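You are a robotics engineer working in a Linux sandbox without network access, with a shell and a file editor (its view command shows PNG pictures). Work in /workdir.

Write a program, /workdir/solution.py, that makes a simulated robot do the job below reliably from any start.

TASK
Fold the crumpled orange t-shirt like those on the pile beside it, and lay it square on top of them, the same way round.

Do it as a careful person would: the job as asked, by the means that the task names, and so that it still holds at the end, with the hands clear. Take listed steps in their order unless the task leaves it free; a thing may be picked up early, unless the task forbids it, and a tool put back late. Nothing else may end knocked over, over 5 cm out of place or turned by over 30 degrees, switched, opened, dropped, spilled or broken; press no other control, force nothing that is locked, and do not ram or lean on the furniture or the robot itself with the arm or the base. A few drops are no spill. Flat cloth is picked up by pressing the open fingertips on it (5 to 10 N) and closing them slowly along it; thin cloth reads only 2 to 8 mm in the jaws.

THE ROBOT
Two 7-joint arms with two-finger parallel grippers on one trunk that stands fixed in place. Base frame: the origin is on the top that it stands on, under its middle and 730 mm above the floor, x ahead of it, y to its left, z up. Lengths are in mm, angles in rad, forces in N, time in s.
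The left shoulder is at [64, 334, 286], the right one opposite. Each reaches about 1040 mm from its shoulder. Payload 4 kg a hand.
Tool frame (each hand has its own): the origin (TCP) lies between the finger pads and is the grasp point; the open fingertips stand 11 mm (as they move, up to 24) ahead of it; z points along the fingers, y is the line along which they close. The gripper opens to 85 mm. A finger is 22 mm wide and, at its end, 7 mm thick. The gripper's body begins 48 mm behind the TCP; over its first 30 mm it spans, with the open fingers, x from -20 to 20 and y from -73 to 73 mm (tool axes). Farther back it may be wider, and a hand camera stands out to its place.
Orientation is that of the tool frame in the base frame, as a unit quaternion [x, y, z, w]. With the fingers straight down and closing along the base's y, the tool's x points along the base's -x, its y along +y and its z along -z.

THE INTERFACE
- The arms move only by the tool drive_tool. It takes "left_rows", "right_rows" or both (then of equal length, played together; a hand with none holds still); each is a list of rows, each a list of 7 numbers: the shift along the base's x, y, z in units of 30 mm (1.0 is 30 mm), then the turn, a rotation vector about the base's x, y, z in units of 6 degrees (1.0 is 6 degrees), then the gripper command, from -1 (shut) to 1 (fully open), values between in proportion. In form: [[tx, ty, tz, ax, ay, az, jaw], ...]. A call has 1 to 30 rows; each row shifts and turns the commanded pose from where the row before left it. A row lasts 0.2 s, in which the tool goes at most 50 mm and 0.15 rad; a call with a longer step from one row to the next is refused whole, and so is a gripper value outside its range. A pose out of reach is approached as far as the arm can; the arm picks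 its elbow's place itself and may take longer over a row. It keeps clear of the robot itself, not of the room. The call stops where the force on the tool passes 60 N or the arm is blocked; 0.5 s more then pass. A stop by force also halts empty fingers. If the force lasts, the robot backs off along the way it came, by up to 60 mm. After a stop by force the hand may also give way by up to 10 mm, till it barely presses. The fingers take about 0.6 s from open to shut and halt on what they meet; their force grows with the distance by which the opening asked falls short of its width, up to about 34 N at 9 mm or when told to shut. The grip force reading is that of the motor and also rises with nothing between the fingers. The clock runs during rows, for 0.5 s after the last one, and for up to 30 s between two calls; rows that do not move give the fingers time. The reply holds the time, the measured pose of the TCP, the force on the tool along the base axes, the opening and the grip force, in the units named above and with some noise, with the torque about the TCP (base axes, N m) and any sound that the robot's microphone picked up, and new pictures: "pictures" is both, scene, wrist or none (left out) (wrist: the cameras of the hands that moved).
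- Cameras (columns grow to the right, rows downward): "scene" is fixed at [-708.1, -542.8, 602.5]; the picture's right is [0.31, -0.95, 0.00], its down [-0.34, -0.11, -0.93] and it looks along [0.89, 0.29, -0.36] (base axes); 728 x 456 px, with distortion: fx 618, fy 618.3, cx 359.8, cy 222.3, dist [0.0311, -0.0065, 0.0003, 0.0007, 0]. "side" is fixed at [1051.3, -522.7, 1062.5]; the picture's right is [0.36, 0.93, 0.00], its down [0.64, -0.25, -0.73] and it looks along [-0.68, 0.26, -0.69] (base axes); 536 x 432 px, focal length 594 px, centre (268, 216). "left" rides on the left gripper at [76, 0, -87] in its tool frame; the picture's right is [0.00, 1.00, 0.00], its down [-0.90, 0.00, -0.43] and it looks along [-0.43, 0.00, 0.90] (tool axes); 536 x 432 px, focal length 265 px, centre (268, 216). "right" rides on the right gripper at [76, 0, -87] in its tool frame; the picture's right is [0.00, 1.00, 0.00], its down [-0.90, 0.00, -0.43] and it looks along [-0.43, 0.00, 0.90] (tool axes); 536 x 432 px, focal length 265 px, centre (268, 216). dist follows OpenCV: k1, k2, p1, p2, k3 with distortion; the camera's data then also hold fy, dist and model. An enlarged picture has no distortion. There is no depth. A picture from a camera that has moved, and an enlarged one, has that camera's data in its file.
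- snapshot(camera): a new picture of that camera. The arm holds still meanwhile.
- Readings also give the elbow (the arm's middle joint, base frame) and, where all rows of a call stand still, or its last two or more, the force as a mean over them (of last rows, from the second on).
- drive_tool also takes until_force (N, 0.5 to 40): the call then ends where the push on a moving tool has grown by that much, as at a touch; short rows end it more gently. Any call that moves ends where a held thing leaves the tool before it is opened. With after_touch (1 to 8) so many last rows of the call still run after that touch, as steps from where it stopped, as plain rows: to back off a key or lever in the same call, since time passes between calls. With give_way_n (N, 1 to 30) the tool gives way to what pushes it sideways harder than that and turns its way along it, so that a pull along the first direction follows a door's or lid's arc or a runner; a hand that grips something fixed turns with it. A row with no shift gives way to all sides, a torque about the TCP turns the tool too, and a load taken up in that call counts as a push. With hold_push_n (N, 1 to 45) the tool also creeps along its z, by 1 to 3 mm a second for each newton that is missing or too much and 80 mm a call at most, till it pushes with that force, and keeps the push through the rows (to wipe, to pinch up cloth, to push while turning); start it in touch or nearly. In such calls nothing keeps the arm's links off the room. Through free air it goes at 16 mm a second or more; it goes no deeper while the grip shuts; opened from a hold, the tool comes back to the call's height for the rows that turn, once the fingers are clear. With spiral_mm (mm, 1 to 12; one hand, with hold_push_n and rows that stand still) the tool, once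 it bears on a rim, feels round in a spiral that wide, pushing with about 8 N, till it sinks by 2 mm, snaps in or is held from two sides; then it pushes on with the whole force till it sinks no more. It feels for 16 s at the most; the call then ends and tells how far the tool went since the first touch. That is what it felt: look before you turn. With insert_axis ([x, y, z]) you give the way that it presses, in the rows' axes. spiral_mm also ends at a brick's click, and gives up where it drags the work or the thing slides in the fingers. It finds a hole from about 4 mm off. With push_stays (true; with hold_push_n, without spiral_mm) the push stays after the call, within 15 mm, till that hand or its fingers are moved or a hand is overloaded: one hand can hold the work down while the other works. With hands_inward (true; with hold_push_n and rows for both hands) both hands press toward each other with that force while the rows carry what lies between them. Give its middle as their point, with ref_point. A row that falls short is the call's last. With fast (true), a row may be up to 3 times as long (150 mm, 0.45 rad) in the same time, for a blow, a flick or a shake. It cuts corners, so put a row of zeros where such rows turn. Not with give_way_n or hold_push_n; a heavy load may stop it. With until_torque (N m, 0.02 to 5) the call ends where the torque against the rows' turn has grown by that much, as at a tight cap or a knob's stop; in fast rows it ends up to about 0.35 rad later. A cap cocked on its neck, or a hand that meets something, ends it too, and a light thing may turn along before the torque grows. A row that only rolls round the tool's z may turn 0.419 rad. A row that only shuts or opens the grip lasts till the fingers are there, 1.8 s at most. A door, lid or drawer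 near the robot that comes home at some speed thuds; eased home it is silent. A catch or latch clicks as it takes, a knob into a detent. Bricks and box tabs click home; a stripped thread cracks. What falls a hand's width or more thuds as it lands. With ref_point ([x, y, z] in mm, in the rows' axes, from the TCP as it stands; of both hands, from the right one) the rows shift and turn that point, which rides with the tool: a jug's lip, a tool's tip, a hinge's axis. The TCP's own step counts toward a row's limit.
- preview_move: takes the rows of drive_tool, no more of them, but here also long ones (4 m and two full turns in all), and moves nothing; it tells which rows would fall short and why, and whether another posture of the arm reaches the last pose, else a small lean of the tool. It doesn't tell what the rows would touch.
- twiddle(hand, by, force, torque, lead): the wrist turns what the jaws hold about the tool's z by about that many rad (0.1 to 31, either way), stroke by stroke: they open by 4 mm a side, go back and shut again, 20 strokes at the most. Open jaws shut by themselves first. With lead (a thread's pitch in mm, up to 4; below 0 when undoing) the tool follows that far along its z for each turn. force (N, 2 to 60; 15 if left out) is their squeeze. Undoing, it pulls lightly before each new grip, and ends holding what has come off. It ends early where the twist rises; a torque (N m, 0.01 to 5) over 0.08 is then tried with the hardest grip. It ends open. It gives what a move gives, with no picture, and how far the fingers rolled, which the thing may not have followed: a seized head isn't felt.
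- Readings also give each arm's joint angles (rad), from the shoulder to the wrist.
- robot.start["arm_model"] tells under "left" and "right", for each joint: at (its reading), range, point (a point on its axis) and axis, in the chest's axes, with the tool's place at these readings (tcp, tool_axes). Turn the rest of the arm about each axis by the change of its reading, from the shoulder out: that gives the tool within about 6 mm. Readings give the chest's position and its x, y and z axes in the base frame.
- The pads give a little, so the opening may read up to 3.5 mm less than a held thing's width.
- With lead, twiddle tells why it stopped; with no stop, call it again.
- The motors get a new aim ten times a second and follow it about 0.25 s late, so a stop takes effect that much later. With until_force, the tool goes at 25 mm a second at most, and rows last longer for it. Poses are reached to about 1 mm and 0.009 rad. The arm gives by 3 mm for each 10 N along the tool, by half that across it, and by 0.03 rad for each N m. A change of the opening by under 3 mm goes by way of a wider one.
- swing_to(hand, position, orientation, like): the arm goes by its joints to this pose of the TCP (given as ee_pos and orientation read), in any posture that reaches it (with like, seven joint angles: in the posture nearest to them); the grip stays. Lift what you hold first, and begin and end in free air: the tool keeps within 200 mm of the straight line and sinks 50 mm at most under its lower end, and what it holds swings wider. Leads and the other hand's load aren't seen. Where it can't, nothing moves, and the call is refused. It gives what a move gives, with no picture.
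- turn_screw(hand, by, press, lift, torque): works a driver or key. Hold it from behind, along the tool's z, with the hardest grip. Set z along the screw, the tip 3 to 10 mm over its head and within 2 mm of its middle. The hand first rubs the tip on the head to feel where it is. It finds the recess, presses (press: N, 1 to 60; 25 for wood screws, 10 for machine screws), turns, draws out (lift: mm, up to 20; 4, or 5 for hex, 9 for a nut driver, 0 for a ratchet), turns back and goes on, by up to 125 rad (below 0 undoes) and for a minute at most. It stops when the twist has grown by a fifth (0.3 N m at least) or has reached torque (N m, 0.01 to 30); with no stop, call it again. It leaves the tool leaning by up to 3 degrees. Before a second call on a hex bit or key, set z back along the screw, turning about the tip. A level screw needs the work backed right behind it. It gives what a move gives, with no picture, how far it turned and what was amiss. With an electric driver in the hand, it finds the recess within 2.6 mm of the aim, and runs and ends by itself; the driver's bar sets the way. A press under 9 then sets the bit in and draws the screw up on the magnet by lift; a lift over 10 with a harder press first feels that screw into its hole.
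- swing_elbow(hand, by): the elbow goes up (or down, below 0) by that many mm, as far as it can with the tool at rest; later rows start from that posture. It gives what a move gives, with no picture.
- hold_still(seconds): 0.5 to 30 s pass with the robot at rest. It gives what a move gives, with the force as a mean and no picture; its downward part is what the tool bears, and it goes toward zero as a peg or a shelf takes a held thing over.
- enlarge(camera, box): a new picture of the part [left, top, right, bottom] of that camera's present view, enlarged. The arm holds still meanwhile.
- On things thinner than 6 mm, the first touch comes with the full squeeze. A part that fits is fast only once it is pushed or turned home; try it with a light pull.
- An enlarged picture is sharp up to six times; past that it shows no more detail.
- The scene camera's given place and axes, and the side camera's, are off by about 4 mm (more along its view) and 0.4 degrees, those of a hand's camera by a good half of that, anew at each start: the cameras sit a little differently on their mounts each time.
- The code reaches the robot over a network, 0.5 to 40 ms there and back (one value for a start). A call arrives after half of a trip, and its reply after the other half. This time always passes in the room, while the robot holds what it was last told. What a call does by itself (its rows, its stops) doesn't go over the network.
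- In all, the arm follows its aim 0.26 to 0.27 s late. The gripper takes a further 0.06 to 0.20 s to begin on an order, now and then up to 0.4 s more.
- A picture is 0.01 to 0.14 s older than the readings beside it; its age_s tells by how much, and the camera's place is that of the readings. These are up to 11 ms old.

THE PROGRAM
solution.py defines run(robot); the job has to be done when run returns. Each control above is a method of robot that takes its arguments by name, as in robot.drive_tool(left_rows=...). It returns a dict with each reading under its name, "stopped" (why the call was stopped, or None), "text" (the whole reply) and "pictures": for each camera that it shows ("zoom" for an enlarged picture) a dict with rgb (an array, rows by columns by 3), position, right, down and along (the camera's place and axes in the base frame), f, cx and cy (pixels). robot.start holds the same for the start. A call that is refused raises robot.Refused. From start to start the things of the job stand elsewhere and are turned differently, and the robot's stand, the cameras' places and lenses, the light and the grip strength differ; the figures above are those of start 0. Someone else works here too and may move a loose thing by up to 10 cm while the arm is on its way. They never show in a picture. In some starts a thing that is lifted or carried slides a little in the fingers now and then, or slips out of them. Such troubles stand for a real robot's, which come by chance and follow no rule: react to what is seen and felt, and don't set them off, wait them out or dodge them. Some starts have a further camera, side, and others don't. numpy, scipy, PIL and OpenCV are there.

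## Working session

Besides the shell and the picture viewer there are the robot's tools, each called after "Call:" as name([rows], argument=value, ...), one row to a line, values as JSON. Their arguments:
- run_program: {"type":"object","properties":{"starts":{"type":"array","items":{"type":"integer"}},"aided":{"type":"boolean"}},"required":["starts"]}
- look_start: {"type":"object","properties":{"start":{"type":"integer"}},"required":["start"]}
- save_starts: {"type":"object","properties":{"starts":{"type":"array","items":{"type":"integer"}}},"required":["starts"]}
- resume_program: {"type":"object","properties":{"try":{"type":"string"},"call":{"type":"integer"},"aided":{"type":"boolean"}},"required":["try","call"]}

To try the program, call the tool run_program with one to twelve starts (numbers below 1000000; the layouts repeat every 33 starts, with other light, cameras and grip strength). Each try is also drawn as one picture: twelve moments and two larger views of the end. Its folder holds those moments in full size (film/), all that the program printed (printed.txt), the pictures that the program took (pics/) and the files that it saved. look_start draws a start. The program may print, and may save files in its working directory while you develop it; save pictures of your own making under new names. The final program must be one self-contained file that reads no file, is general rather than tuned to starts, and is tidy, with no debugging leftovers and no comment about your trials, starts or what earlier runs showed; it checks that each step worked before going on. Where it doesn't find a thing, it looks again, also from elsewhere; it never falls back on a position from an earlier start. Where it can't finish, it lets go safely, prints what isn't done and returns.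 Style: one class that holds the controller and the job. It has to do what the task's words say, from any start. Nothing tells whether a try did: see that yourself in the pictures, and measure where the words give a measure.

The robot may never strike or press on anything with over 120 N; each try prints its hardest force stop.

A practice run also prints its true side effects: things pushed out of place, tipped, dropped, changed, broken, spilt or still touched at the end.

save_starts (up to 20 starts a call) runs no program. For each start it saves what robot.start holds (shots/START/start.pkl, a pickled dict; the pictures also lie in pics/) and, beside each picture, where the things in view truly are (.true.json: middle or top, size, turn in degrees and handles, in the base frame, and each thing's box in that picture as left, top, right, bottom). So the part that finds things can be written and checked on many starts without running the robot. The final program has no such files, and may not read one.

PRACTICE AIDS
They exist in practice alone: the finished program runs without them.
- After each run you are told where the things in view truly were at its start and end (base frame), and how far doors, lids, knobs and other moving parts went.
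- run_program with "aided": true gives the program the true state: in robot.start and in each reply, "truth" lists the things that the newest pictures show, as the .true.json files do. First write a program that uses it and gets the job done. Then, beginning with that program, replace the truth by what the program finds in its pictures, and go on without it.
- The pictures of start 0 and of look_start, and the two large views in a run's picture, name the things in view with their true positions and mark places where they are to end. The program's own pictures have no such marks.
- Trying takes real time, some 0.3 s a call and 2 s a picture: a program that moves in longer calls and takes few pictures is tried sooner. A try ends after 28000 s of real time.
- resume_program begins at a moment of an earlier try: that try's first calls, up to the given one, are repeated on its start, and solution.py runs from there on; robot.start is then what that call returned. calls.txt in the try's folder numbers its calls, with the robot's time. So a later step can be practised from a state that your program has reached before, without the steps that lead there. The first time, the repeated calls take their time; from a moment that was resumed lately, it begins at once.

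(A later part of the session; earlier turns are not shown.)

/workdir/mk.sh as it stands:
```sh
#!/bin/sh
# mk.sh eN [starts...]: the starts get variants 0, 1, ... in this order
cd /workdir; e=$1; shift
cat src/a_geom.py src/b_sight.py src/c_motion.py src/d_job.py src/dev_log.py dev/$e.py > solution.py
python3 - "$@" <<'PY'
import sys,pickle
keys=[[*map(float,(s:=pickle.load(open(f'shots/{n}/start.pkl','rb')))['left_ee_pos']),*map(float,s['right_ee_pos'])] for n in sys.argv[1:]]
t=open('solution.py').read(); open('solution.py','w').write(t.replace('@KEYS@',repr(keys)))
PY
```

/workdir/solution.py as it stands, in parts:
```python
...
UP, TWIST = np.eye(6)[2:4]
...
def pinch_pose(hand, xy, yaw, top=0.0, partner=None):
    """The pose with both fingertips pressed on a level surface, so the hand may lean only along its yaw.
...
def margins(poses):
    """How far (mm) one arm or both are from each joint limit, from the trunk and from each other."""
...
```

```bash
cd /workdir; ./mk.sh e14; cat > /tmp/t.py <<'E'
import sys; sys.path.insert(0,'/workdir')
from solution import *
np.set_printoptions(precision=1,suppress=True,linewidth=200)
for xy in ((158.5,299),(165,295),(171,291),(180,290)):
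  for yaw in (1.77,1.27,0.77,0.2,2.27,2.77):
    p=pinch_pose('right',np.array(xy),yaw)
    out=[]
    for dz in (0,40,70):
        m=margins({'right':p+dz*UP}); out.append((m.min().round(),int(m.argmin())))
    print(xy,yaw,p,out)
E
python3 /tmp/t.py; for n in 172 205 271; do awk '/STAGE pick_up/{f=1} f{print} /STAGE spread/{if(f)exit}' runs/025_start$n/log.txt | grep "tip_hold\|  r \[\|!" | cut -c1-150; done; grep -h "out of reach" runs/02[0-5]*/log.txt | sed 's/row [0-9]*//g; s/short by.*//' | sort | uniq -c;  grep -c "out of reach" runs/02[0-4]*/log.txt | grep -v ":0"
```

```text
(158.5, 299) 1.77 [158.5 299.   21.    1.8  -0.    0. ] [(np.float64(-18.0), 15), (np.float64(-18.0), 15), (np.float64(-18.0), 15)]
(158.5, 299) 1.27 [158.5 299.   21.    1.3   0.    0. ] [(np.float64(-23.0), 15), (np.float64(-23.0), 15), (np.float64(-23.0), 15)]
(158.5, 299) 0.77 [158.5 299.   21.    0.8   0.    0. ] [(np.float64(-18.0), 15), (np.float64(-18.0), 15), (np.float64(-18.0), 15)]
(158.5, 299) 0.2 [158.5 299.   21.    0.2   0.    0. ] [(np.float64(-5.0), 11), (np.float64(-5.0), 12), (np.float64(-5.0), 12)]
(158.5, 299) 2.27 [158.5 299.   21.    2.3  -0.    0. ] [(np.float64(-41.0), 13), (np.float64(-41.0), 13), (np.float64(-41.0), 13)]
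(158.5, 299) 2.77 [158.5 299.   21.    2.8  -0.    0. ] [(np.float64(-60.0), 16), (np.float64(-60.0), 16), (np.float64(-60.0), 16)]
(165, 295) 1.77 [165.  295.   21.    1.8  -0.    0. ] [(np.float64(-10.0), 15), (np.float64(-10.0), 15), (np.float64(-10.0), 15)]
(165, 295) 1.27 [165.  295.   21.    1.3   0.    0. ] [(np.float64(-15.0), 15), (np.float64(-15.0), 15), (np.float64(-15.0), 15)]
(165, 295) 0.77 [165.  295.   21.    0.8   0.    0. ] [(np.float64(-11.0), 15), (np.float64(-11.0), 15), (np.float64(-11.0), 15)]
(165, 295) 0.2 [165.  295.   21.    0.2   0.    0. ] [(np.float64(3.0), 11), (np.float64(3.0), 12), (np.float64(3.0), 12)]
(165, 295) 2.27 [165.  295.   21.    2.3  -0.    0. ] [(np.float64(-35.0), 13), (np.float64(-35.0), 13), (np.float64(-35.0), 13)]
(165, 295) 2.77 [165.  295.   21.    2.8  -0.    0. ] [(np.float64(-53.0), 16), (np.float64(-53.0), 16), (np.float64(-53.0), 16)]
(171, 291) 1.77 [171.  291.   21.    1.8  -0.    0. ] [(np.float64(-4.0), 13), (np.float64(-4.0), 13), (np.float64(-4.0), 13)]
(171, 291) 1.27 [171.  291.   21.    1.3   0.    0. ] [(np.float64(-8.0), 15), (np.float64(-8.0), 15), (np.float64(-8.0), 15)]
(171, 291) 0.77 [171.  291.   21.    0.8   0.    0. ] [(np.float64(-4.0), 15), (np.float64(-4.0), 15), (np.float64(-4.0), 15)]
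(171, 291) 0.2 [171.  291.   21.    0.2   0.    0. ] [(np.float64(9.0), 15), (np.float64(9.0), 15), (np.float64(9.0), 15)]
(171, 291) 2.27 [171.  291.   21.    2.3  -0.    0. ] [(np.float64(-29.0), 13), (np.float64(-29.0), 13), (np.float64(-29.0), 13)]
(171, 291) 2.77 [171.  291.   21.    2.8  -0.    0. ] [(np.float64(-46.0), 16), (np.float64(-46.0), 16), (np.float64(-46.0), 16)]
(180, 290) 1.77 [180.  290.   21.    1.8  -0.    0. ] [(np.float64(5.0), 13), (np.float64(5.0), 13), (np.float64(5.0), 13)]
(180, 290) 1.27 [180.  290.   21.    1.3   0.    0. ] [(np.float64(0.0), 15), (np.float64(0.0), 15), (np.float64(0.0), 15)]
(180, 290) 0.77 [180.  290.   21.    0.8   0.    0. ] [(np.float64(5.0), 15), (np.float64(5.0), 15), (np.float64(5.0), 15)]
(180, 290) 0.2 [180.  290.   21.    0.2   0.    0. ] [(np.float64(18.0), 11), (np.float64(18.0), 12), (np.float64(18.0), 12)]
(180, 290) 2.27 [180.  290.   21.    2.3  -0.    0. ] [(np.float64(-20.0), 13), (np.float64(-20.0), 13), (np.float64(-20.0), 13)]
(180, 290) 2.77 [180.  290.   21.    2.8  -0.    0. ] [(np.float64(-37.0), 16), (np.float64(-37.0), 16), (np.float64(-37.0), 16)]
  > tip_hold (array([162.63, 298.32]), np.float64(1.7774359726357827))
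     r [173. 293. 102.] [ 1.77 -0.02  0.01] err [10.  -5.5 11. ] 1.6 F[-0.3, 0.9, 0.4] w85.2 g0.0 q[ 1.3   0.96 -0.2   1.01  0.15  1.18  0.3 ] E36
     ! right hand out of reach, approached as far as the arm can: row 6 (row 6: the arm would meet the robot's body; short by 17.0 mm and 0.035 rad)
     r [173. 292.  31.] [ 1.76 -0.02  0.01] err [10.2 -6.7 11.4] 1.7 F[-0.4, -0.6, 0.4] w3.3 g7.7 q[ 1.3   1.04 -0.19  1.07  0.16  1.04  0.29] E37
     r [174. 290.  88.] [ 1.76 -0.02  0.01] err [10.9 -8.4 11.6] 1.6 F[0.4, -0.1, -0.5] w3.3 g7.8 q[ 1.29  0.97 -0.2   1.04  0.16  1.14  0.29] E37
  > tip_hold (array([165.76, 298.46]), np.float64(1.7720205192219123))
     r [176. 295. 100.] [ 1.75 -0.02  0.  ] err [10.2 -3.4  9.4] 1.5 F[0.3, -0.2, 0.7] w85.1 g0.0 q[ 1.2   1.01 -0.45  0.98  0.38  1.22  0.17] E72
     ! right hand out of reach, approached as far as the arm can: row 6 (row 6: the arm would meet the robot's body; short by 15.0 mm and 0.017 rad)
     r [175. 293.  31.] [ 1.76 -0.02  0.01] err [ 9.3 -5.6 11. ] 1.4 F[0.0, 0.4, 0.0] w3.1 g21.5 q[ 1.2   1.08 -0.42  1.06  0.4   1.08  0.16] E76
     r [176. 291.  88.] [ 1.75 -0.02  0.  ] err [ 9.8 -7.2 12. ] 1.6 F[-1.0, 0.3, 0.0] w3.1 g20.5 q[ 1.2   1.01 -0.44  1.02  0.38  1.18  0.16] E71
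  > tip_hold (array([163.27, 299.64]), np.float64(1.7763129881421698))
     r [172. 292. 100.] [ 1.76 -0.01  0.01] err [ 8.4 -7.9  8.5] 1.4 F[0.6, -0.4, 0.6] w85.2 g0.0 q[ 1.3   0.95 -0.21  1.03  0.17  1.16  0.27] E39
     ! right hand out of reach, approached as far as the arm can: row 6 (row 6: the arm would meet the robot's body; short by 15.0 mm and 0.017 rad)
     r [172. 292.  90.] [ 1.76 -0.01  0.01] err [ 8.2 -7.4 70.3] 1.6 F[-0.7, 0.9, 0.1] w40.4 g0.1 q[ 1.3   0.97 -0.2   1.04  0.17  1.14  0.27] E34
     ! right hand out of reach, approached as far as the arm can: row 1 (row 1: the arm would meet the robot's body; short by 5.0 mm and 0.0 rad)
     r [172. 292.  90.] [ 1.76 -0.01  0.01] err [ 8.3 -7.4 70.5] 1.6 F[-0.6, -0.2, -0.3] w40.4 g0.1 q[ 1.3   0.96 -0.2   1.04  0.17  1.14  0.27] E34
     r [172. 292.  90.] [ 1.76 -0.01  0.01] err [-0.1  0.   0. ] 0.1 F[0.0, 0.1, 0.3] w40.4 g0.1 q[ 1.3   0.96 -0.2   1.04  0.17  1.14  0.27] E34
     r [ 494. -441.  520.] [-0.24  0.29 -0.07] err [-2.   0.1 -0.1] 0.5 F[-0.3, 0.1, -0.8] w40.4 g0.0 q[ 0.03  0.15  0.37  1.05 -0.08  1.65  0.07] E14
     r [161.  66. 385.] [1.33 0.07 0.31] err [ 0.8  1.3 -0.1] 0.5 F[-0.7, -0.3, 0.5] w85.2 g0.0 q[ 0.9   0.01 -0.41  1.65 -0.    1.17  0.02] E4
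  > tip_hold (array([165.06, 302.01]), np.float64(1.731035768906501))
     r [178. 295. 108.] [ 1.72 -0.02  0.01] err [13.3 -6.6 17.2] 1.6 F[-0.4, 1.1, 0.0] w85.2 g0.0 q[ 1.25  0.97 -0.31  0.98  0.25  1.21  0.21] E50
     ! right hand out of reach, approached as far as the arm can: row 6 (row 6: the arm would meet the robot's body; short by 22.0 mm and 0.035 rad)
     r [178. 294.  36.] [ 1.72 -0.02  0.01] err [12.8 -7.9 16.5] 1.6 F[0.3, 0.6, 0.5] w1.6 g40.8 q[ 1.25  1.06 -0.29  1.05  0.26  1.06  0.2 ] E50
     r [178. 293.  92.] [ 1.72 -0.02  0.01] err [12.5 -8.7 16.3] 1.5 F[0.1, 1.2, 0.4] w1.6 g41.1 q[ 1.25  0.99 -0.3   1.01  0.25  1.17  0.2 ] E50
     70      ! left hand out of reach, approached as far as the arm can: 
      1      ! left hand out of reach, approached as far as the arm can:  (: joint 1 at its end (1 is at the shoulder); 
      6      ! left hand out of reach, approached as far as the arm can:  (: the arm would meet the other arm; 
    142      ! right hand out of reach, approached as far as the arm can: 
      1      ! right hand out of reach, approached as far as the arm can:  (: joint 3, 7 at its end (1 is at the shoulder); 
      1      ! right hand out of reach, approached as far as the arm can:  (: joint 6 at its end (1 is at the shoulder); 
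      6      ! right hand out of reach, approached as far as the arm can:  (: the arm would meet the other arm; 
     16      ! right hand out of reach, approached as far as the arm can:  (: the arm would meet the robot's body; 
runs/021_start134/log.txt:5
runs/021_start136/log.txt:13
runs/021_start137/log.txt:7
runs/021_start138/log.txt:8
runs/021_start140/log.txt:10
runs/021_start141/log.txt:4
runs/021_start142/log.txt:10
runs/021_start144/log.txt:13
runs/021_start146/log.txt:10
runs/021_start149/log.txt:18
runs/021_start151/log.txt:4
runs/021_start153/log.txt:7
```

```bash
cd /workdir; grep -B4 -m2 "out of reach" runs/021_start136/log.txt | grep -v TRUTH | cut -c1-220; grep -n "TROUBLE\|STAGE\|VARIANT" runs/021_start136/log.txt | cut -c1-120| head -20;  grep -h "^     ! " runs/02[0-5]*/log.txt | sed 's/[0-9.]\+/N/g' | cut -c1-150 | sort | uniq -c | sort -rn | head -30
```

```text
#5 [32 t=19.9 cpu 0.0] swing_elbow n=0 {}
     l [330. 460. 500.] [0.45 0.54 0.26] err [-0.3 -0.3  0.3] 0.2 F[-0.5, 0.2, -0.8] w85.2 g0.1 q[-0.37 -0.44  0.04  1.72  0.04  1.26 -0.04] E22
     r [ 330. -460.  499.] [-0.45  0.54 -0.26] err [ 0.2  0.9 -0.9] 0.3 F[-1.2, -0.1, 0.3] w85.2 g0.1 q[ 0.09 -0.46  0.22  1.73  0.28  1.3  -0.31] E102
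     ! left hand out of reach, approached as far as the arm can: row 1
#6 [34 t=21.6 cpu 0.0] swing_elbow n=0 {}
     l [330. 460. 500.] [0.45 0.54 0.26] err [-0.4 -0.3  0.4] 0.2 F[0.4, 0.2, 0.4] w85.2 g0.2 q[-0.36 -0.44  0.04  1.72  0.04  1.26 -0.04] E23
     r [ 330. -459.  499.] [-0.45  0.54 -0.25] err [ 0.1  1.1 -1.1] 0.4 F[0.3, 0.0, 0.0] w85.2 g0.1 q[-0.37 -0.44  0.04  1.72  0.04  1.25 -0.04] E21
     ! right hand out of reach, approached as far as the arm can: row 1
1:VARIANT fold
49:STAGE pick_up []
66:STAGE spread ['right']
81:STAGE put_down ['right']
98:STAGE pick_up []
115:STAGE spread ['right']
174:STAGE pick_up []
191:STAGE spread ['right']
249:STAGE pick_up []
270:STAGE spread ['right']
324:STAGE pick_up []
345:STAGE spread ['right']
360:STAGE put_down ['right']
377:STAGE pick_up []
399:STAGE spread ['right']
462:STAGE pick_up []
483:STAGE spread ['right']
546:STAGE pick_up []
563:STAGE spread ['right']
621:STAGE halve [array([ 352.31, -111.08,   -2.76]), -1]
    156      ! stops so far: N, the hardest at N N
    142      ! right hand out of reach, approached as far as the arm can: row N
     70      ! left hand out of reach, approached as far as the arm can: row N
     16      ! right hand out of reach, approached as far as the arm can: row N (row N: the arm would meet the robot's body; short by N mm and N rad)
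      6      ! stopped in row N (right hand): the force on the tool passed its limit at N N (the readings are from after the stop); the commanded pose is now 
      6      ! right hand out of reach, approached as far as the arm can: row N (row N: the arm would meet the other arm; short by N mm and N rad)
      6      ! left hand out of reach, approached as far as the arm can: row N (row N: the arm would meet the other arm; short by N mm and N rad)
      2      ! stopped in row N (right hand): the held thing left the tool; the commanded pose is now the measured one
      1      ! stopped in row N (left hand): the held thing left the tool; the commanded pose is now the measured one
      1      ! stopped in row N (left hand): the force on the tool passed its limit at N N (the readings are from after the stop); the commanded pose is now t
      1      ! right hand out of reach, approached as far as the arm can: row N (row N: joint N, N at its end (N is at the shoulder); short by N mm and N rad)
      1      ! right hand out of reach, approached as far as the arm can: row N (row N: joint N at its end (N is at the shoulder); short by N mm and N rad)
      1      ! left hand out of reach, approached as far as the arm can: row N (row N: joint N at its end (N is at the shoulder); short by N mm and N rad)
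```

```bash
cd /workdir; sed -n 695,776p runs/025_start182/log.txt | grep -v "TRUTH\|^     [lr] " | cut -c1-250; python3 dev/end.py '022_*'
```

```text
TROUBLE the shirt is not to be seen
SHOT trouble 146
#147 snapshot {'camera': 'scene'}
#148 snapshot {'camera': 'side'}
#149 [2081 t=394.9 cpu 0.0] hold_still n=0 {}
#150 [2084 t=397.4 cpu 0.0] drive_tool n=7 {}
#151 [2088 t=401.8 cpu 0.0] drive_tool n=11 {'fast': True}
#152 [2090 t=404.3 cpu 0.0] swing_to n=0 {}
#153 [2092 t=406.9 cpu 0.0] swing_to n=0 {}
#154 [2096 t=408.9 cpu 0.1] drive_tool n=3 {'pictures': 'wrist'}
#155 [2099 t=410.8 cpu 0.2] drive_tool n=6 {'pictures': 'wrist', 'fast': True}
#156 [2101 t=412.5 cpu 0.0] swing_elbow n=0 {}
     ! left hand out of reach, approached as far as the arm can: row 1
#157 [2103 t=414.2 cpu 0.0] swing_elbow n=0 {}
     ! right hand out of reach, approached as far as the arm can: row 1
#158 [2107 t=415.9 cpu 0.2] drive_tool n=5 {'pictures': 'wrist', 'fast': True}
#159 [2112 t=419.1 cpu 0.2] drive_tool n=8 {'pictures': 'wrist', 'fast': True}
  > find_print (array([498.15, -76.6 ,   2.35]), np.float32(0.5782195))
#160 [2115 t=421.0 cpu 0.0] drive_tool n=3 {'pictures': 'wrist', 'fast': True}
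  > find_print (array([497.3 , -77.59,   2.36]), np.float32(0.5318109))
  > crossing [ 553.36 -132.93   54.67]
#161 [2122 t=425.1 cpu 1.2] drive_tool n=8 {'pictures': 'wrist', 'fast': True}
pile [497.25 -77.31   2.36] 54.4 {'name': 'folded orange t-shirt', 'centre': [496.0, -75.0, 52.0], 'size': [215.0, 244.0, 21.0], 'yaw': 45.0, 'tilt': 0, 'foot_top_z': [41.0, 62.0]}
plans 2.2 {('left', 'right'): (np.float64(1918.169934005338), array([ 337. , -254. ,    2.2])), ('right', 'left'): (np.float64(3034.576252041469), array([342.  , 135.  ,   0.88]))} {'right': (np.float64(3971.195450698068), array([ 400.  , -223.  ,   
SHOT after spread 161
  > find_print (array([ 44.06, 688.14,   0.  ]), 0.0)
  > find_print (array([ 44.06, 688.14,   0.  ]), 0.0)
  > fit_outline (array([177.56, 659.16,  -2.21]), np.float64(0.2622378159794063))
STAGE pick_up [-1]
  > fit_outline (array([162.5 , 740.  ,  -2.97]), np.float64(0.2993566706238033))
  > fit_outline (array([211.42, 776.3 ,   0.01]), np.float64(0.2989796300187495))
  > tip_hold (array([218.28, 489.33]), np.float64(-1.0269665702771151))
#162 [2133 t=431.7 cpu 2.6] drive_tool n=14 {'pictures': 'wrist', 'fast': True}
     ! stops so far: 1, the hardest at 65 N
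     ! stopped in row 14 (right hand): the force on the tool passed its limit at 65 N (the readings are from after the stop); the commanded pose is now the measured one
TROUBLE stopped in row 14 (right hand): the force on the tool passed its limit at 65 N (the readings are from after the stop); the commanded pose is now the measured one
SHOT trouble 162
#163 snapshot {'camera': 'scene'}
```

View /workdir/dev/o.png

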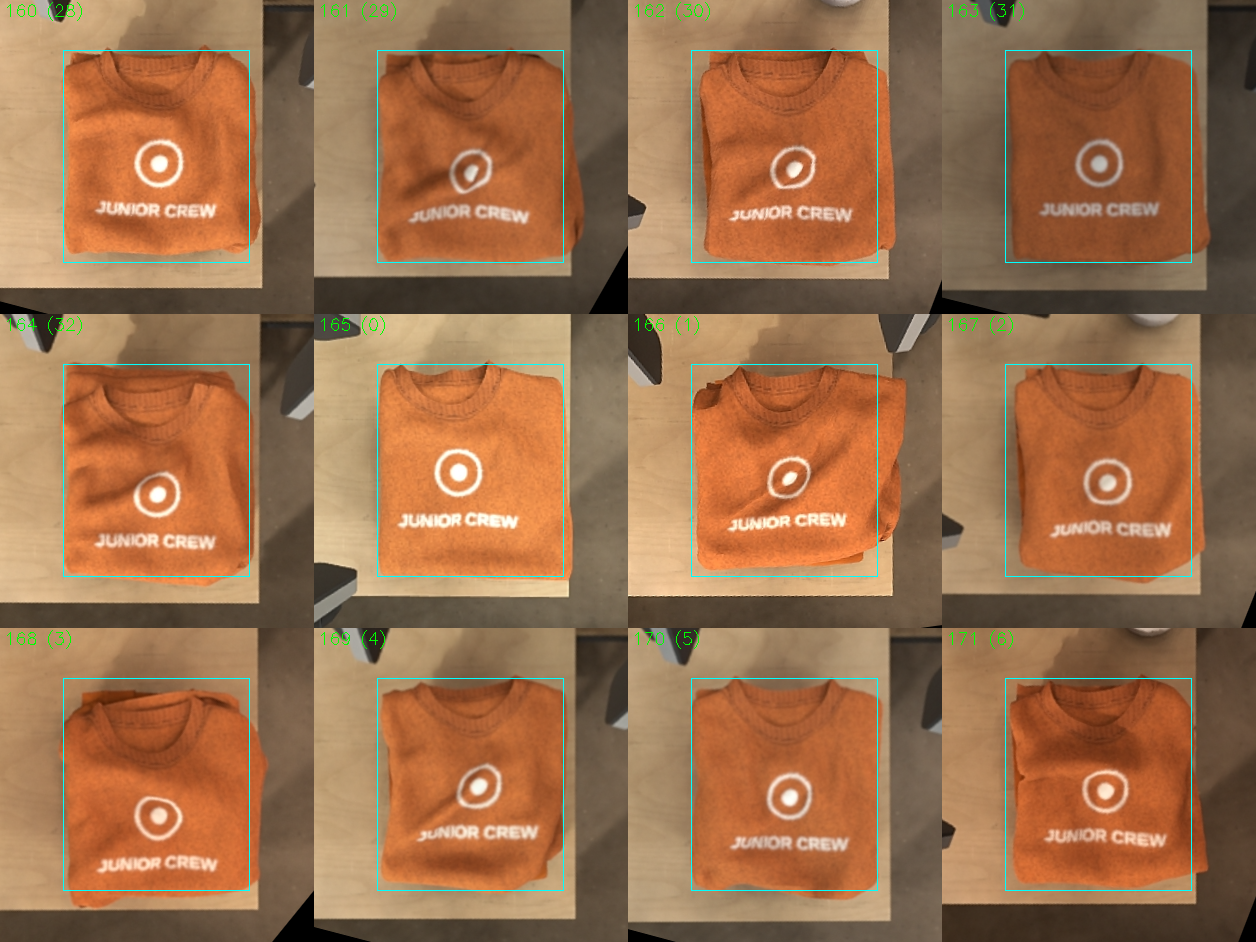

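```bash
cd /workdir; ls runs/025_start182/pics | tail -n +100 | head -70 | tr '\n' ' '; sed -n 776,960p runs/025_start182/log.txt | grep "tip_hold\|TROUBLE" | cut -c1-150
```

```text
096_right.png 097_left.json 097_left.png 097_right.json 097_right.png 101_left.json 101_left.png 101_right.json 101_right.png 104_left.json 104_left.png 104_right.json 104_right.png 108_scene.json 108_scene.png 109_side.json 109_side.png 114_left.json 114_left.png 114_right.json 114_right.png 115_scene.json 115_scene.png 116_side.json 116_side.png 122_left.json 122_left.png 122_right.json 122_right.png 124_left.json 124_left.png 124_right.json 124_right.png 127_left.json 127_left.png 127_right.json 127_right.png 129_left.json 129_left.png 129_right.json 129_right.png 130_left.json 130_left.png 130_right.json 130_right.png 133_left.json 133_left.png 133_right.json 133_right.png 134_scene.json 134_scene.png 135_side.json 135_side.png 141_left.json 141_left.png 141_right.json 141_right.png 142_left.json 142_left.png 142_right.json 142_right.png 145_left.json 145_left.png 145_right.json 145_right.png 147_left.json 147_left.png 147_right.json 147_right.png 148_left.json   > tip_hold (array([268.18, 414.11]), np.float64(-1.515814640925252))
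TROUBLE an arm fell short of its aim
  > tip_hold (array([270.7 , 400.52]), np.float64(-1.195598393215794))
TROUBLE the fingers do not get hold of the cloth
  > tip_hold (array([277.22, 398.54]), np.float64(-1.2962582300504968))
TROUBLE stopped in row 4 (right hand): the force on the tool passed its limit at 60 N (the readings are from after the stop); the commanded pose is no
```

```bash
cd /workdir; python3 - <<'E'
import cv2,numpy as np,glob
fs=sorted(glob.glob('runs/025_start182/pics/1[5-7]*_*.png'))
print([f.split('/')[-1] for f in fs])
sel=[f for f in fs if 162<=int(f.split('/')[-1][:3])<=171][:9]
t=[cv2.putText(cv2.resize(cv2.imread(f),(536,432)),f.split('/')[-1],(5,20),0,.6,(0,255,0),2) for f in sel]
while len(t)%3: t.append(t[0]*0)
cv2.imwrite('dev/o.png',np.vstack([np.hstack(t[i:i+3]) for i in range(0,len(t),3)]))
E
```

```text
['150_scene.png', '151_side.png', '157_left.png', '157_right.png', '158_left.png', '158_right.png', '162_left.png', '162_right.png', '164_left.png', '164_right.png', '165_left.png', '165_right.png', '166_left.png', '166_right.png', '167_scene.png', '168_side.png', '174_left.png', '174_right.png', '175_left.png', '175_right.png', '179_left.png', '179_right.png']
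```

View /workdir/dev/o.png

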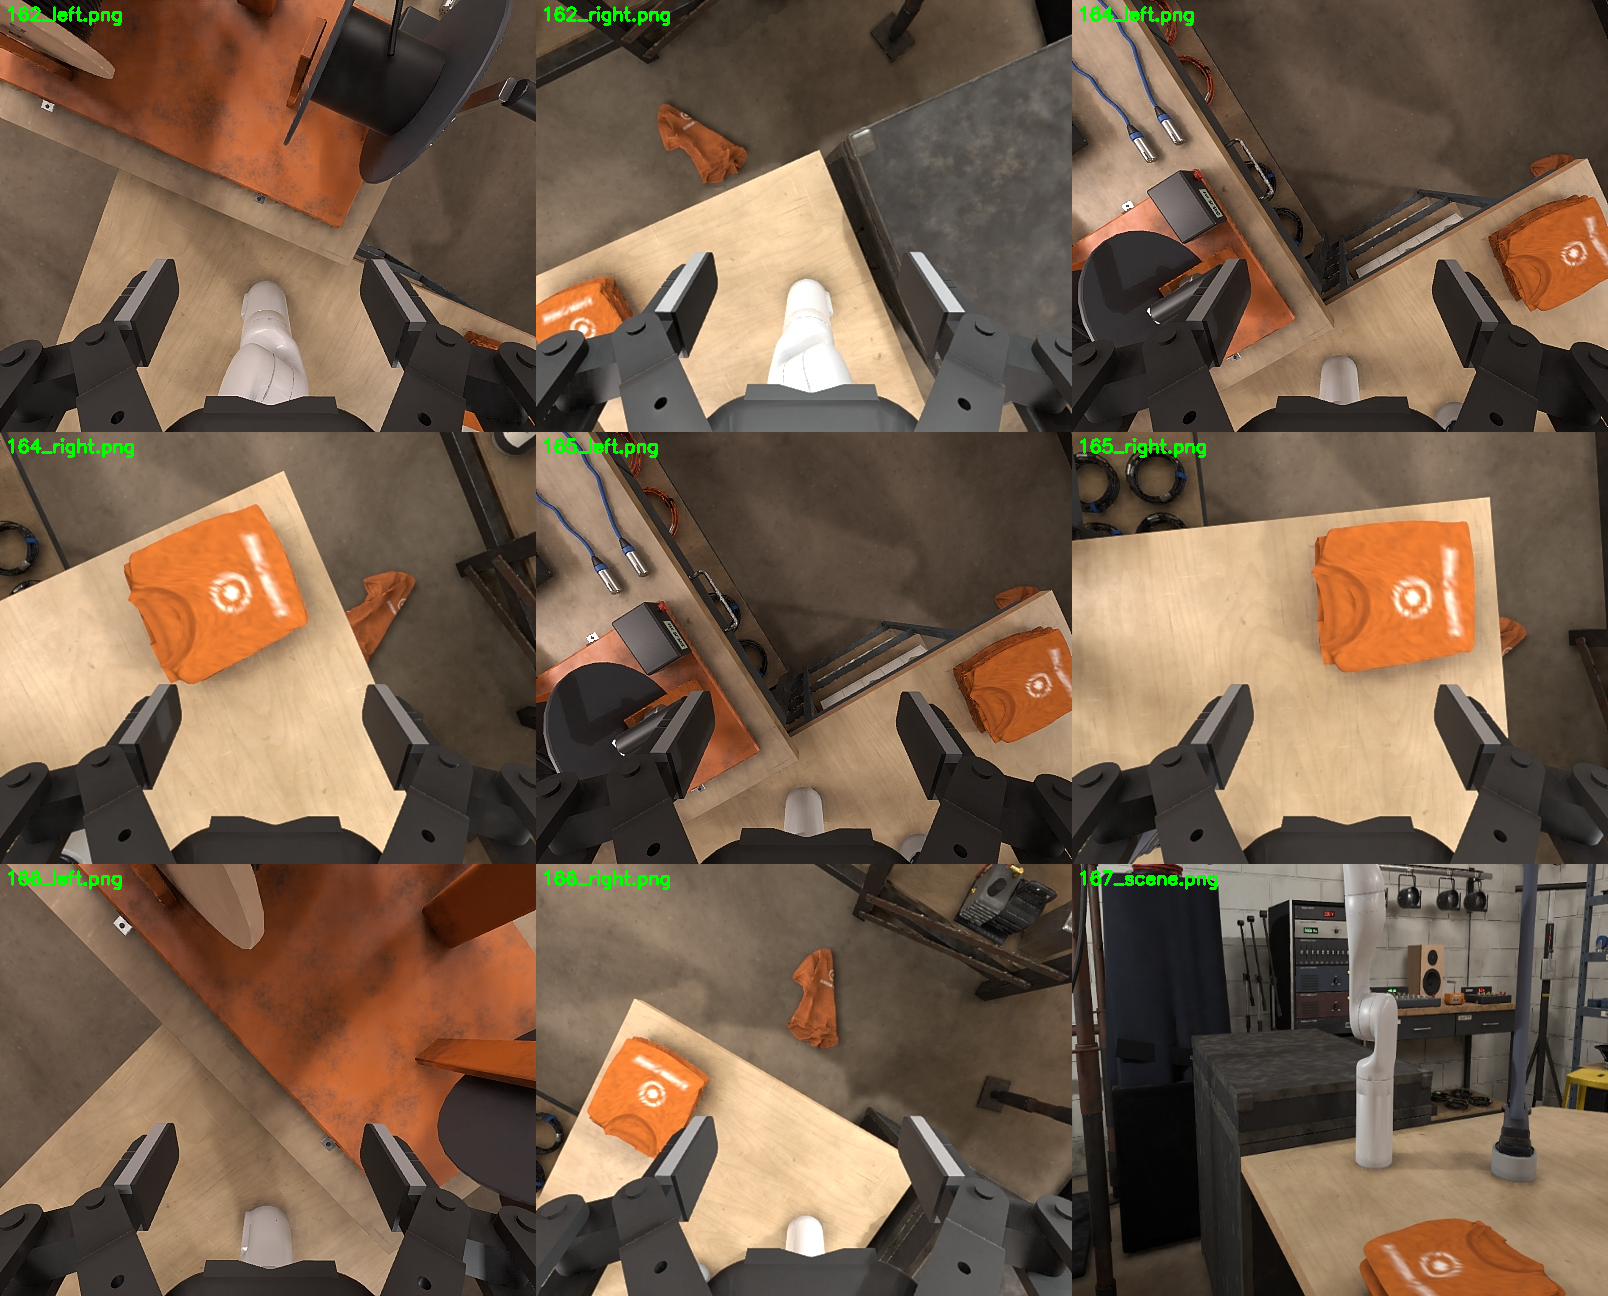

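```bash
cd /workdir; ls dev; cat dev/pl.py; cat dev/ri.py; cat dev/sh.py | head -30
```

```text
bias.py
e1.py
e10.py
e11.py
e12.py
e13.py
e14.py
e15.py
e16.py
e2.py
e3.py
e4.py
e5.py
e6.py
e7.py
e8.py
e9.py
ed.py
end.py
ex.py
f7.py
f7b.py
geo.py
hd.py
hs.py
hv.py
lay.py
lg.py
lib0.py
m.py
mock.py
mont.py
mos.py
o.png
o1.png
o2.png
pin.py
pl.py
pole.py
pp.py
pt.py
q.py
raw.py
render.py
ri.py
rm.py
sc.py
scene0.png
scene1.png
scene2.png
seq.py
sh.py
side0.png
side1.png
side2.png
sol007.py
sol010.py
st.py
t1.py
t10.py
t11.py
t2.py
t3.py
t4.py
t5.py
t6.py
t7.py
t8.py
t9.py
tm.py
tp.py
tr.py
v1.py
vis.py
wt.py
x1.py
x2.py
"""Planning alone, on the true table; draws the plans."""
import sys,os,time,importlib.util,io
sys.path.insert(0,'/workdir/dev')
import mock, numpy as np, cv2
spec=importlib.util.spec_from_file_location('S','/workdir/solution.py'); S=importlib.util.module_from_spec(spec); spec.loader.exec_module(S)
np.set_printoptions(precision=2,suppress=True,linewidth=200)
F=[]
def folder(s):
    x,y,a=mock.LAY[s]; a=np.radians(a); tb=lambda p:(np.asarray(p,float)-(x,y))@mock.R2(a)
    f=S.ShirtFolder.__new__(S.ShirtFolder); f.area=S.grid((300,0),900,5.); T=tb(mock.TABLE)
    m=np.zeros(f.area.shape[:2],np.uint8); cv2.fillPoly(m,[((T-f.area[0,0])/5).round().astype(np.int32)[:,::-1]],1); f.table=S.depth_inside(m>0,5.)
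    f.pile=np.array([*tb((0,0)),S.wrap(np.pi-a)]); f.pile_top=62.; f.openings={}; f.halvings={}; f.T=T; F[:]=[f]; return f
def poses(frame,moment):
    P={}; A={}
    for h,(u,v,z,t,tilt) in moment.items():
        xy,tp=S.placed([(u,v),np.add((u,v),tilt)],frame); yaw=S.facing(h,xy,frame[2]+t,2.6)
        if z: P[h]=S.posed(h,xy,max(z,F[0].lowest(xy)),yaw); P[h][4:]+=tp-xy
        else: A[h]=xy,yaw
    return {**P,**S.pinch_poses(A)}
if __name__=='__main__':
  tiles=[]
  for s in map(int,sys.argv[1:]):
    f=folder(s); calls=[]; base=S.ShirtFolder.site
    def site(self,cloth,over,stages,near):
        r=base(self,cloth,over,stages,near); calls.append((r,cloth,stages,near)); return r
    f.site=site.__get__(f); t=time.time(); f.plan(); t=time.time()-t
    px=lambda q:(np.stack([750-q[...,1],900-q[...,0]],-1)/3.4).astype(np.int32)
    im=np.full((310,440,3),60,np.uint8); cv2.fillPoly(im,[px(f.T)],(120,165,200))
    cv2.fillPoly(im,[px(S.placed(S.PACKET*np.array([(1,1),(1,-1),(-1,-1),(-1,1)]),f.pile))],(30,60,150))
    for c in ((60,330),(60,-330),(0,0)): cv2.circle(im,tuple(map(int,px(np.array(c,float)))),14,(230,230,230),-1)
    op=min(f.openings.values(),key=lambda v:v[0]); near=[c for c in calls if c[0][1] is op[2]][0][3]; hv=[v for v in f.halvings.values() if (v[1][:2]==near[:2]).all()][0]
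    print(s,'t %.1f'%t,'halvings',[round(v[0]) for v in f.halvings.values()],'openings',{k:round(v[0]) for k,v in f.openings.items()})
    for name,frame,col in (('trail',op[1],(0,200,200)),('diag',op[2],(255,0,0)),('half',hv[1],(0,130,0))):
        (cost,_),cloth,stages,_=[c for c in calls if c[0][1] is frame][0]
        poly={'diag':np.vstack([(172,-200),(172,-92),(216,-103),(270,-9),S.SHOULDERS,(-270,-9)])*(1,1),'half':S.HALVED,'trail':np.array([(0,0),(0,370.)])}[name]
        cv2.polylines(im,[px(S.placed(poly,frame))],name=='half',col,2); out=[]
        for m in stages:
            P=poses(frame,m); sl=f.slack(P); out.append('%d(m%d@%d l%.1f)'%(f.strain(frame[None],m)[0],sl.min(),sl.argmin(),max(S.length(p[4:]) for p in P.values())))
            for h,p in P.items(): cv2.putText(im,h[0].upper() if p[2]<30 else h[0],tuple(map(int,px(p)+(-4,4))),0,.42,tuple(c*.7 for c in col),1)
        print('    ',name,round(cost),frame.round(1),*out)
    cv2.putText(im,str(s),(4,18),0,.6,(0,255,0),2); tiles.append(im)
  while len(tiles)%4: tiles.append(0*tiles[0])
  cv2.imwrite('/workdir/dev/o.png',np.vstack([np.hstack(tiles[i:i+4]) for i in range(0,len(tiles),4)]))
"""Mock runs in which the cloth is put into its ideal state after each drape; draws the plans."""
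import sys,os,time,importlib.util
sys.path.insert(0,'/workdir/dev')
import mock, numpy as np, cv2
from render import render
spec=importlib.util.spec_from_file_location('S','/workdir/solution.py'); S=importlib.util.module_from_spec(spec); spec.loader.exec_module(S)
log=[]
def put(self,r,frame,kind,side=1):
    c=r.c; p=c.uv+(0,98); z=np.full(len(p),3.); air=np.zeros(len(p))
    if kind>=1:
        low=p[:,1]<-130; p[low,1]=-260-p[low,1]; p[:,0]=np.clip(p[:,0],-215,215); air[~low]=2
    if kind==2:
        out=np.abs(p[:,0])>107; p[out,0]=np.sign(p[out,0])*214-p[out,0]; air[out]=-2; z+=66
    if kind==0:
        h=S.DIAGONAL_HOLDS; n=S.heading(S.bearing(h[1]-h[0])+np.pi/2); d=(p-h[0])@n; p[d>0]-=2*d[d>0,None]*n; air[d<=0]=2*side; p[:,0]*=side
    c.x=np.column_stack([S.placed(p,frame),z]); c.x[:,2]=np.maximum(z,r.ground(c.x)+1); c.v*=0; c.air=air; c.calm=999; c.pins={}
base=S.ShirtFolder.drape
def drape(self,ways,*pace):
    s=self.slack(ways); loc=sys._getframe(1).f_locals; f=sys._getframe(1)
    while f.f_code.co_name not in ('spread','refold'): f=f.f_back
    frame=f.f_locals['diagonal'] if f.f_code.co_name=='spread' else f.f_locals['frame']; kind=0 if f.f_code.co_name=='spread' else 1 if self.stage=='halve' else 2
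    log.append((kind,(frame,f.f_locals.get('side',1)),ways,round(s.min()),tuple(map(int,np.unravel_index(s.argmin(),s.shape))),float(round(max(S.length(w[:,4:]).max() for w in ways.values()),2)),round(min(S.length(w[:,:2]-S.SHOULDER[h][:2]).min() for h,w in ways.items()))))
    base(self,ways,*pace); self.release(S.HANDS); self.send(); put(self,self.robot,frame,kind,f.f_locals.get('side',1))
S.ShirtFolder.drape=drape
tiles=[]
for s in map(int,sys.argv[1:]):
    d=f'/tmp/mock/{s}'; os.makedirs(d,exist_ok=True); os.chdir(d); t=time.time(); log.clear()
    r=mock.Robot(s,S,render); S.run(r); w={}
    for e in r.worst:
        k=(e[0],e[2]); w[k]=min(w.get(k,0),e[3]) if e[1]!='table' else 'table'
    print(f'start {s}: t={r.t:.0f} awake={r.awake_t:.0f} calls={r.ncall} wall={time.time()-t:.0f}',w,[l[3:] for l in log],flush=True)
    px=lambda q:(np.stack([750-q[...,1],950-q[...,0]],-1)/3.6).astype(np.int32)
    im=np.full((360,400,3),60,np.uint8); cv2.fillPoly(im,[px(r.table)],(120,165,200))
    cv2.fillPoly(im,[px(r.pile+np.array([(122,107),(122,-107),(-122,-107),(-122,107)])@mock.R2(r.pile_yaw).T)],(30,60,150))
    for c in ((60,330),(60,-330),(0,0)): cv2.circle(im,tuple(map(int,px(np.array(c,float)))),13,(230,230,230),-1)
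    for kind,(frame,side),ways,*_ in log[:3]:
        col=[(255,0,0),(0,130,0),(0,0,255)][kind]
        poly=[np.vstack([(167,-367),(172,-92),(216,-103),(270,-9),S.SHOULDERS,(-270,-9)]),S.HALVED,S.PACKET*np.array([(1,1),(1,-1),(-1,-1),(-1,1)])][kind]
        cv2.polylines(im,[px(S.placed(poly*(side,1),frame))],True,col,2)
        for h,way in ways.items():
            cv2.polylines(im,[px(way)],False,col,1); cv2.putText(im,h[0].upper(),tuple(map(int,px(way[-1]))),0,.45,(255,255,255),1); cv2.circle(im,tuple(map(int,px(way[0]))),3,col,-1)
    cv2.putText(im,str(s),(4,18),0,.6,(0,255,0),2); tiles.append(im)
while len(tiles)%4: tiles.append(0*tiles[0])
cv2.imwrite('/workdir/dev/o.png',np.vstack([np.hstack(tiles[i:i+4]) for i in range(0,len(tiles),4)]))
# top views of the table from the wrist pictures: sh.py out x0 x1 y0 y1 scale cols files
import sys,numpy as np,cv2,json
sys.path.insert(0,'dev')
from mos import load,ortho,proj
def top(files,x0=-50,x1=-680,y0=370,y1=-370,sc=1.5,z=6):
    X,Y=np.meshgrid(np.arange(x0,x1,-sc),np.arange(y0,y1,-sc),indexing='ij'); P=np.dstack([X,Y,0*X+z]); A=0;W=1e-9
    for f in files:
        p=load(f[:-4]); uv,d=proj(p,P)
        ok=(d>1)&(uv[...,0]>0)&(uv[...,0]<535)&(uv[...,1]>0)&((uv[...,1]<252)|((abs(uv[...,0]-268)<85)&(uv[...,1]<370)))
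        w=ok*(300/np.linalg.norm(P-p['position'],axis=-1))**30; A=A+ortho(p,P)*w[...,None]; W=W+w*1e9/1e9
    W=np.where(W>1.0001e-9,W-1e-9,1) ; return np.clip(A/W[...,None],0,255).astype(np.uint8)
def top(files,x0=-50,x1=-680,y0=370,y1=-370,sc=1.5,z=6):
    X,Y=np.meshgrid(np.arange(x0,x1,-sc),np.arange(y0,y1,-sc),indexing='ij'); P=np.dstack([X,Y,0*X+z]); A=np.zeros(P.shape,np.uint8); B=np.full(X.shape,1e9)
    for f in files:
        p=load(f[:-4]); uv,d=proj(p,P)
        ok=(d>1)&(uv[...,0]>0)&(uv[...,0]<535)&(uv[...,1]>0)&((uv[...,1]<252)|((abs(uv[...,0]-268)<85)&(uv[...,1]<370)))
        r=np.where(ok,np.linalg.norm(P-p['position'],axis=-1),2e9); m=r<B; A[m]=ortho(p,P)[m]; B[m]=r[m]
    return A
def sheet(tiles,cols,out='dev/o.png'):
    while len(tiles)%cols: tiles.append(0*tiles[0])
    cv2.imwrite(out,np.vstack([np.hstack(tiles[i:i+cols]) for i in range(0,len(tiles),cols)])[:,:,::-1])
def shots(run):
    """tag -> wrist pictures and truth just before the SHOT note"""
    import glob,re
    pics=sorted(glob.glob(run+'/pics/*.png'))[4 if glob.glob(run+'/pics/000_side.png') else 3:]; groups={}
    for f in pics: groups.setdefault(f.split('/')[-1][:3],[]).append(f)
    wr=[[f for f in g if 'left' in f or 'right' in f] for g in groups.values()]; wr=[w for w in wr if w]
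    res=[];cur=None;truth=None;k=0
    for l in open(run+'/log.txt'):
        if 'TRUTH' in l: truth=eval(l[l.index('{'):])
```

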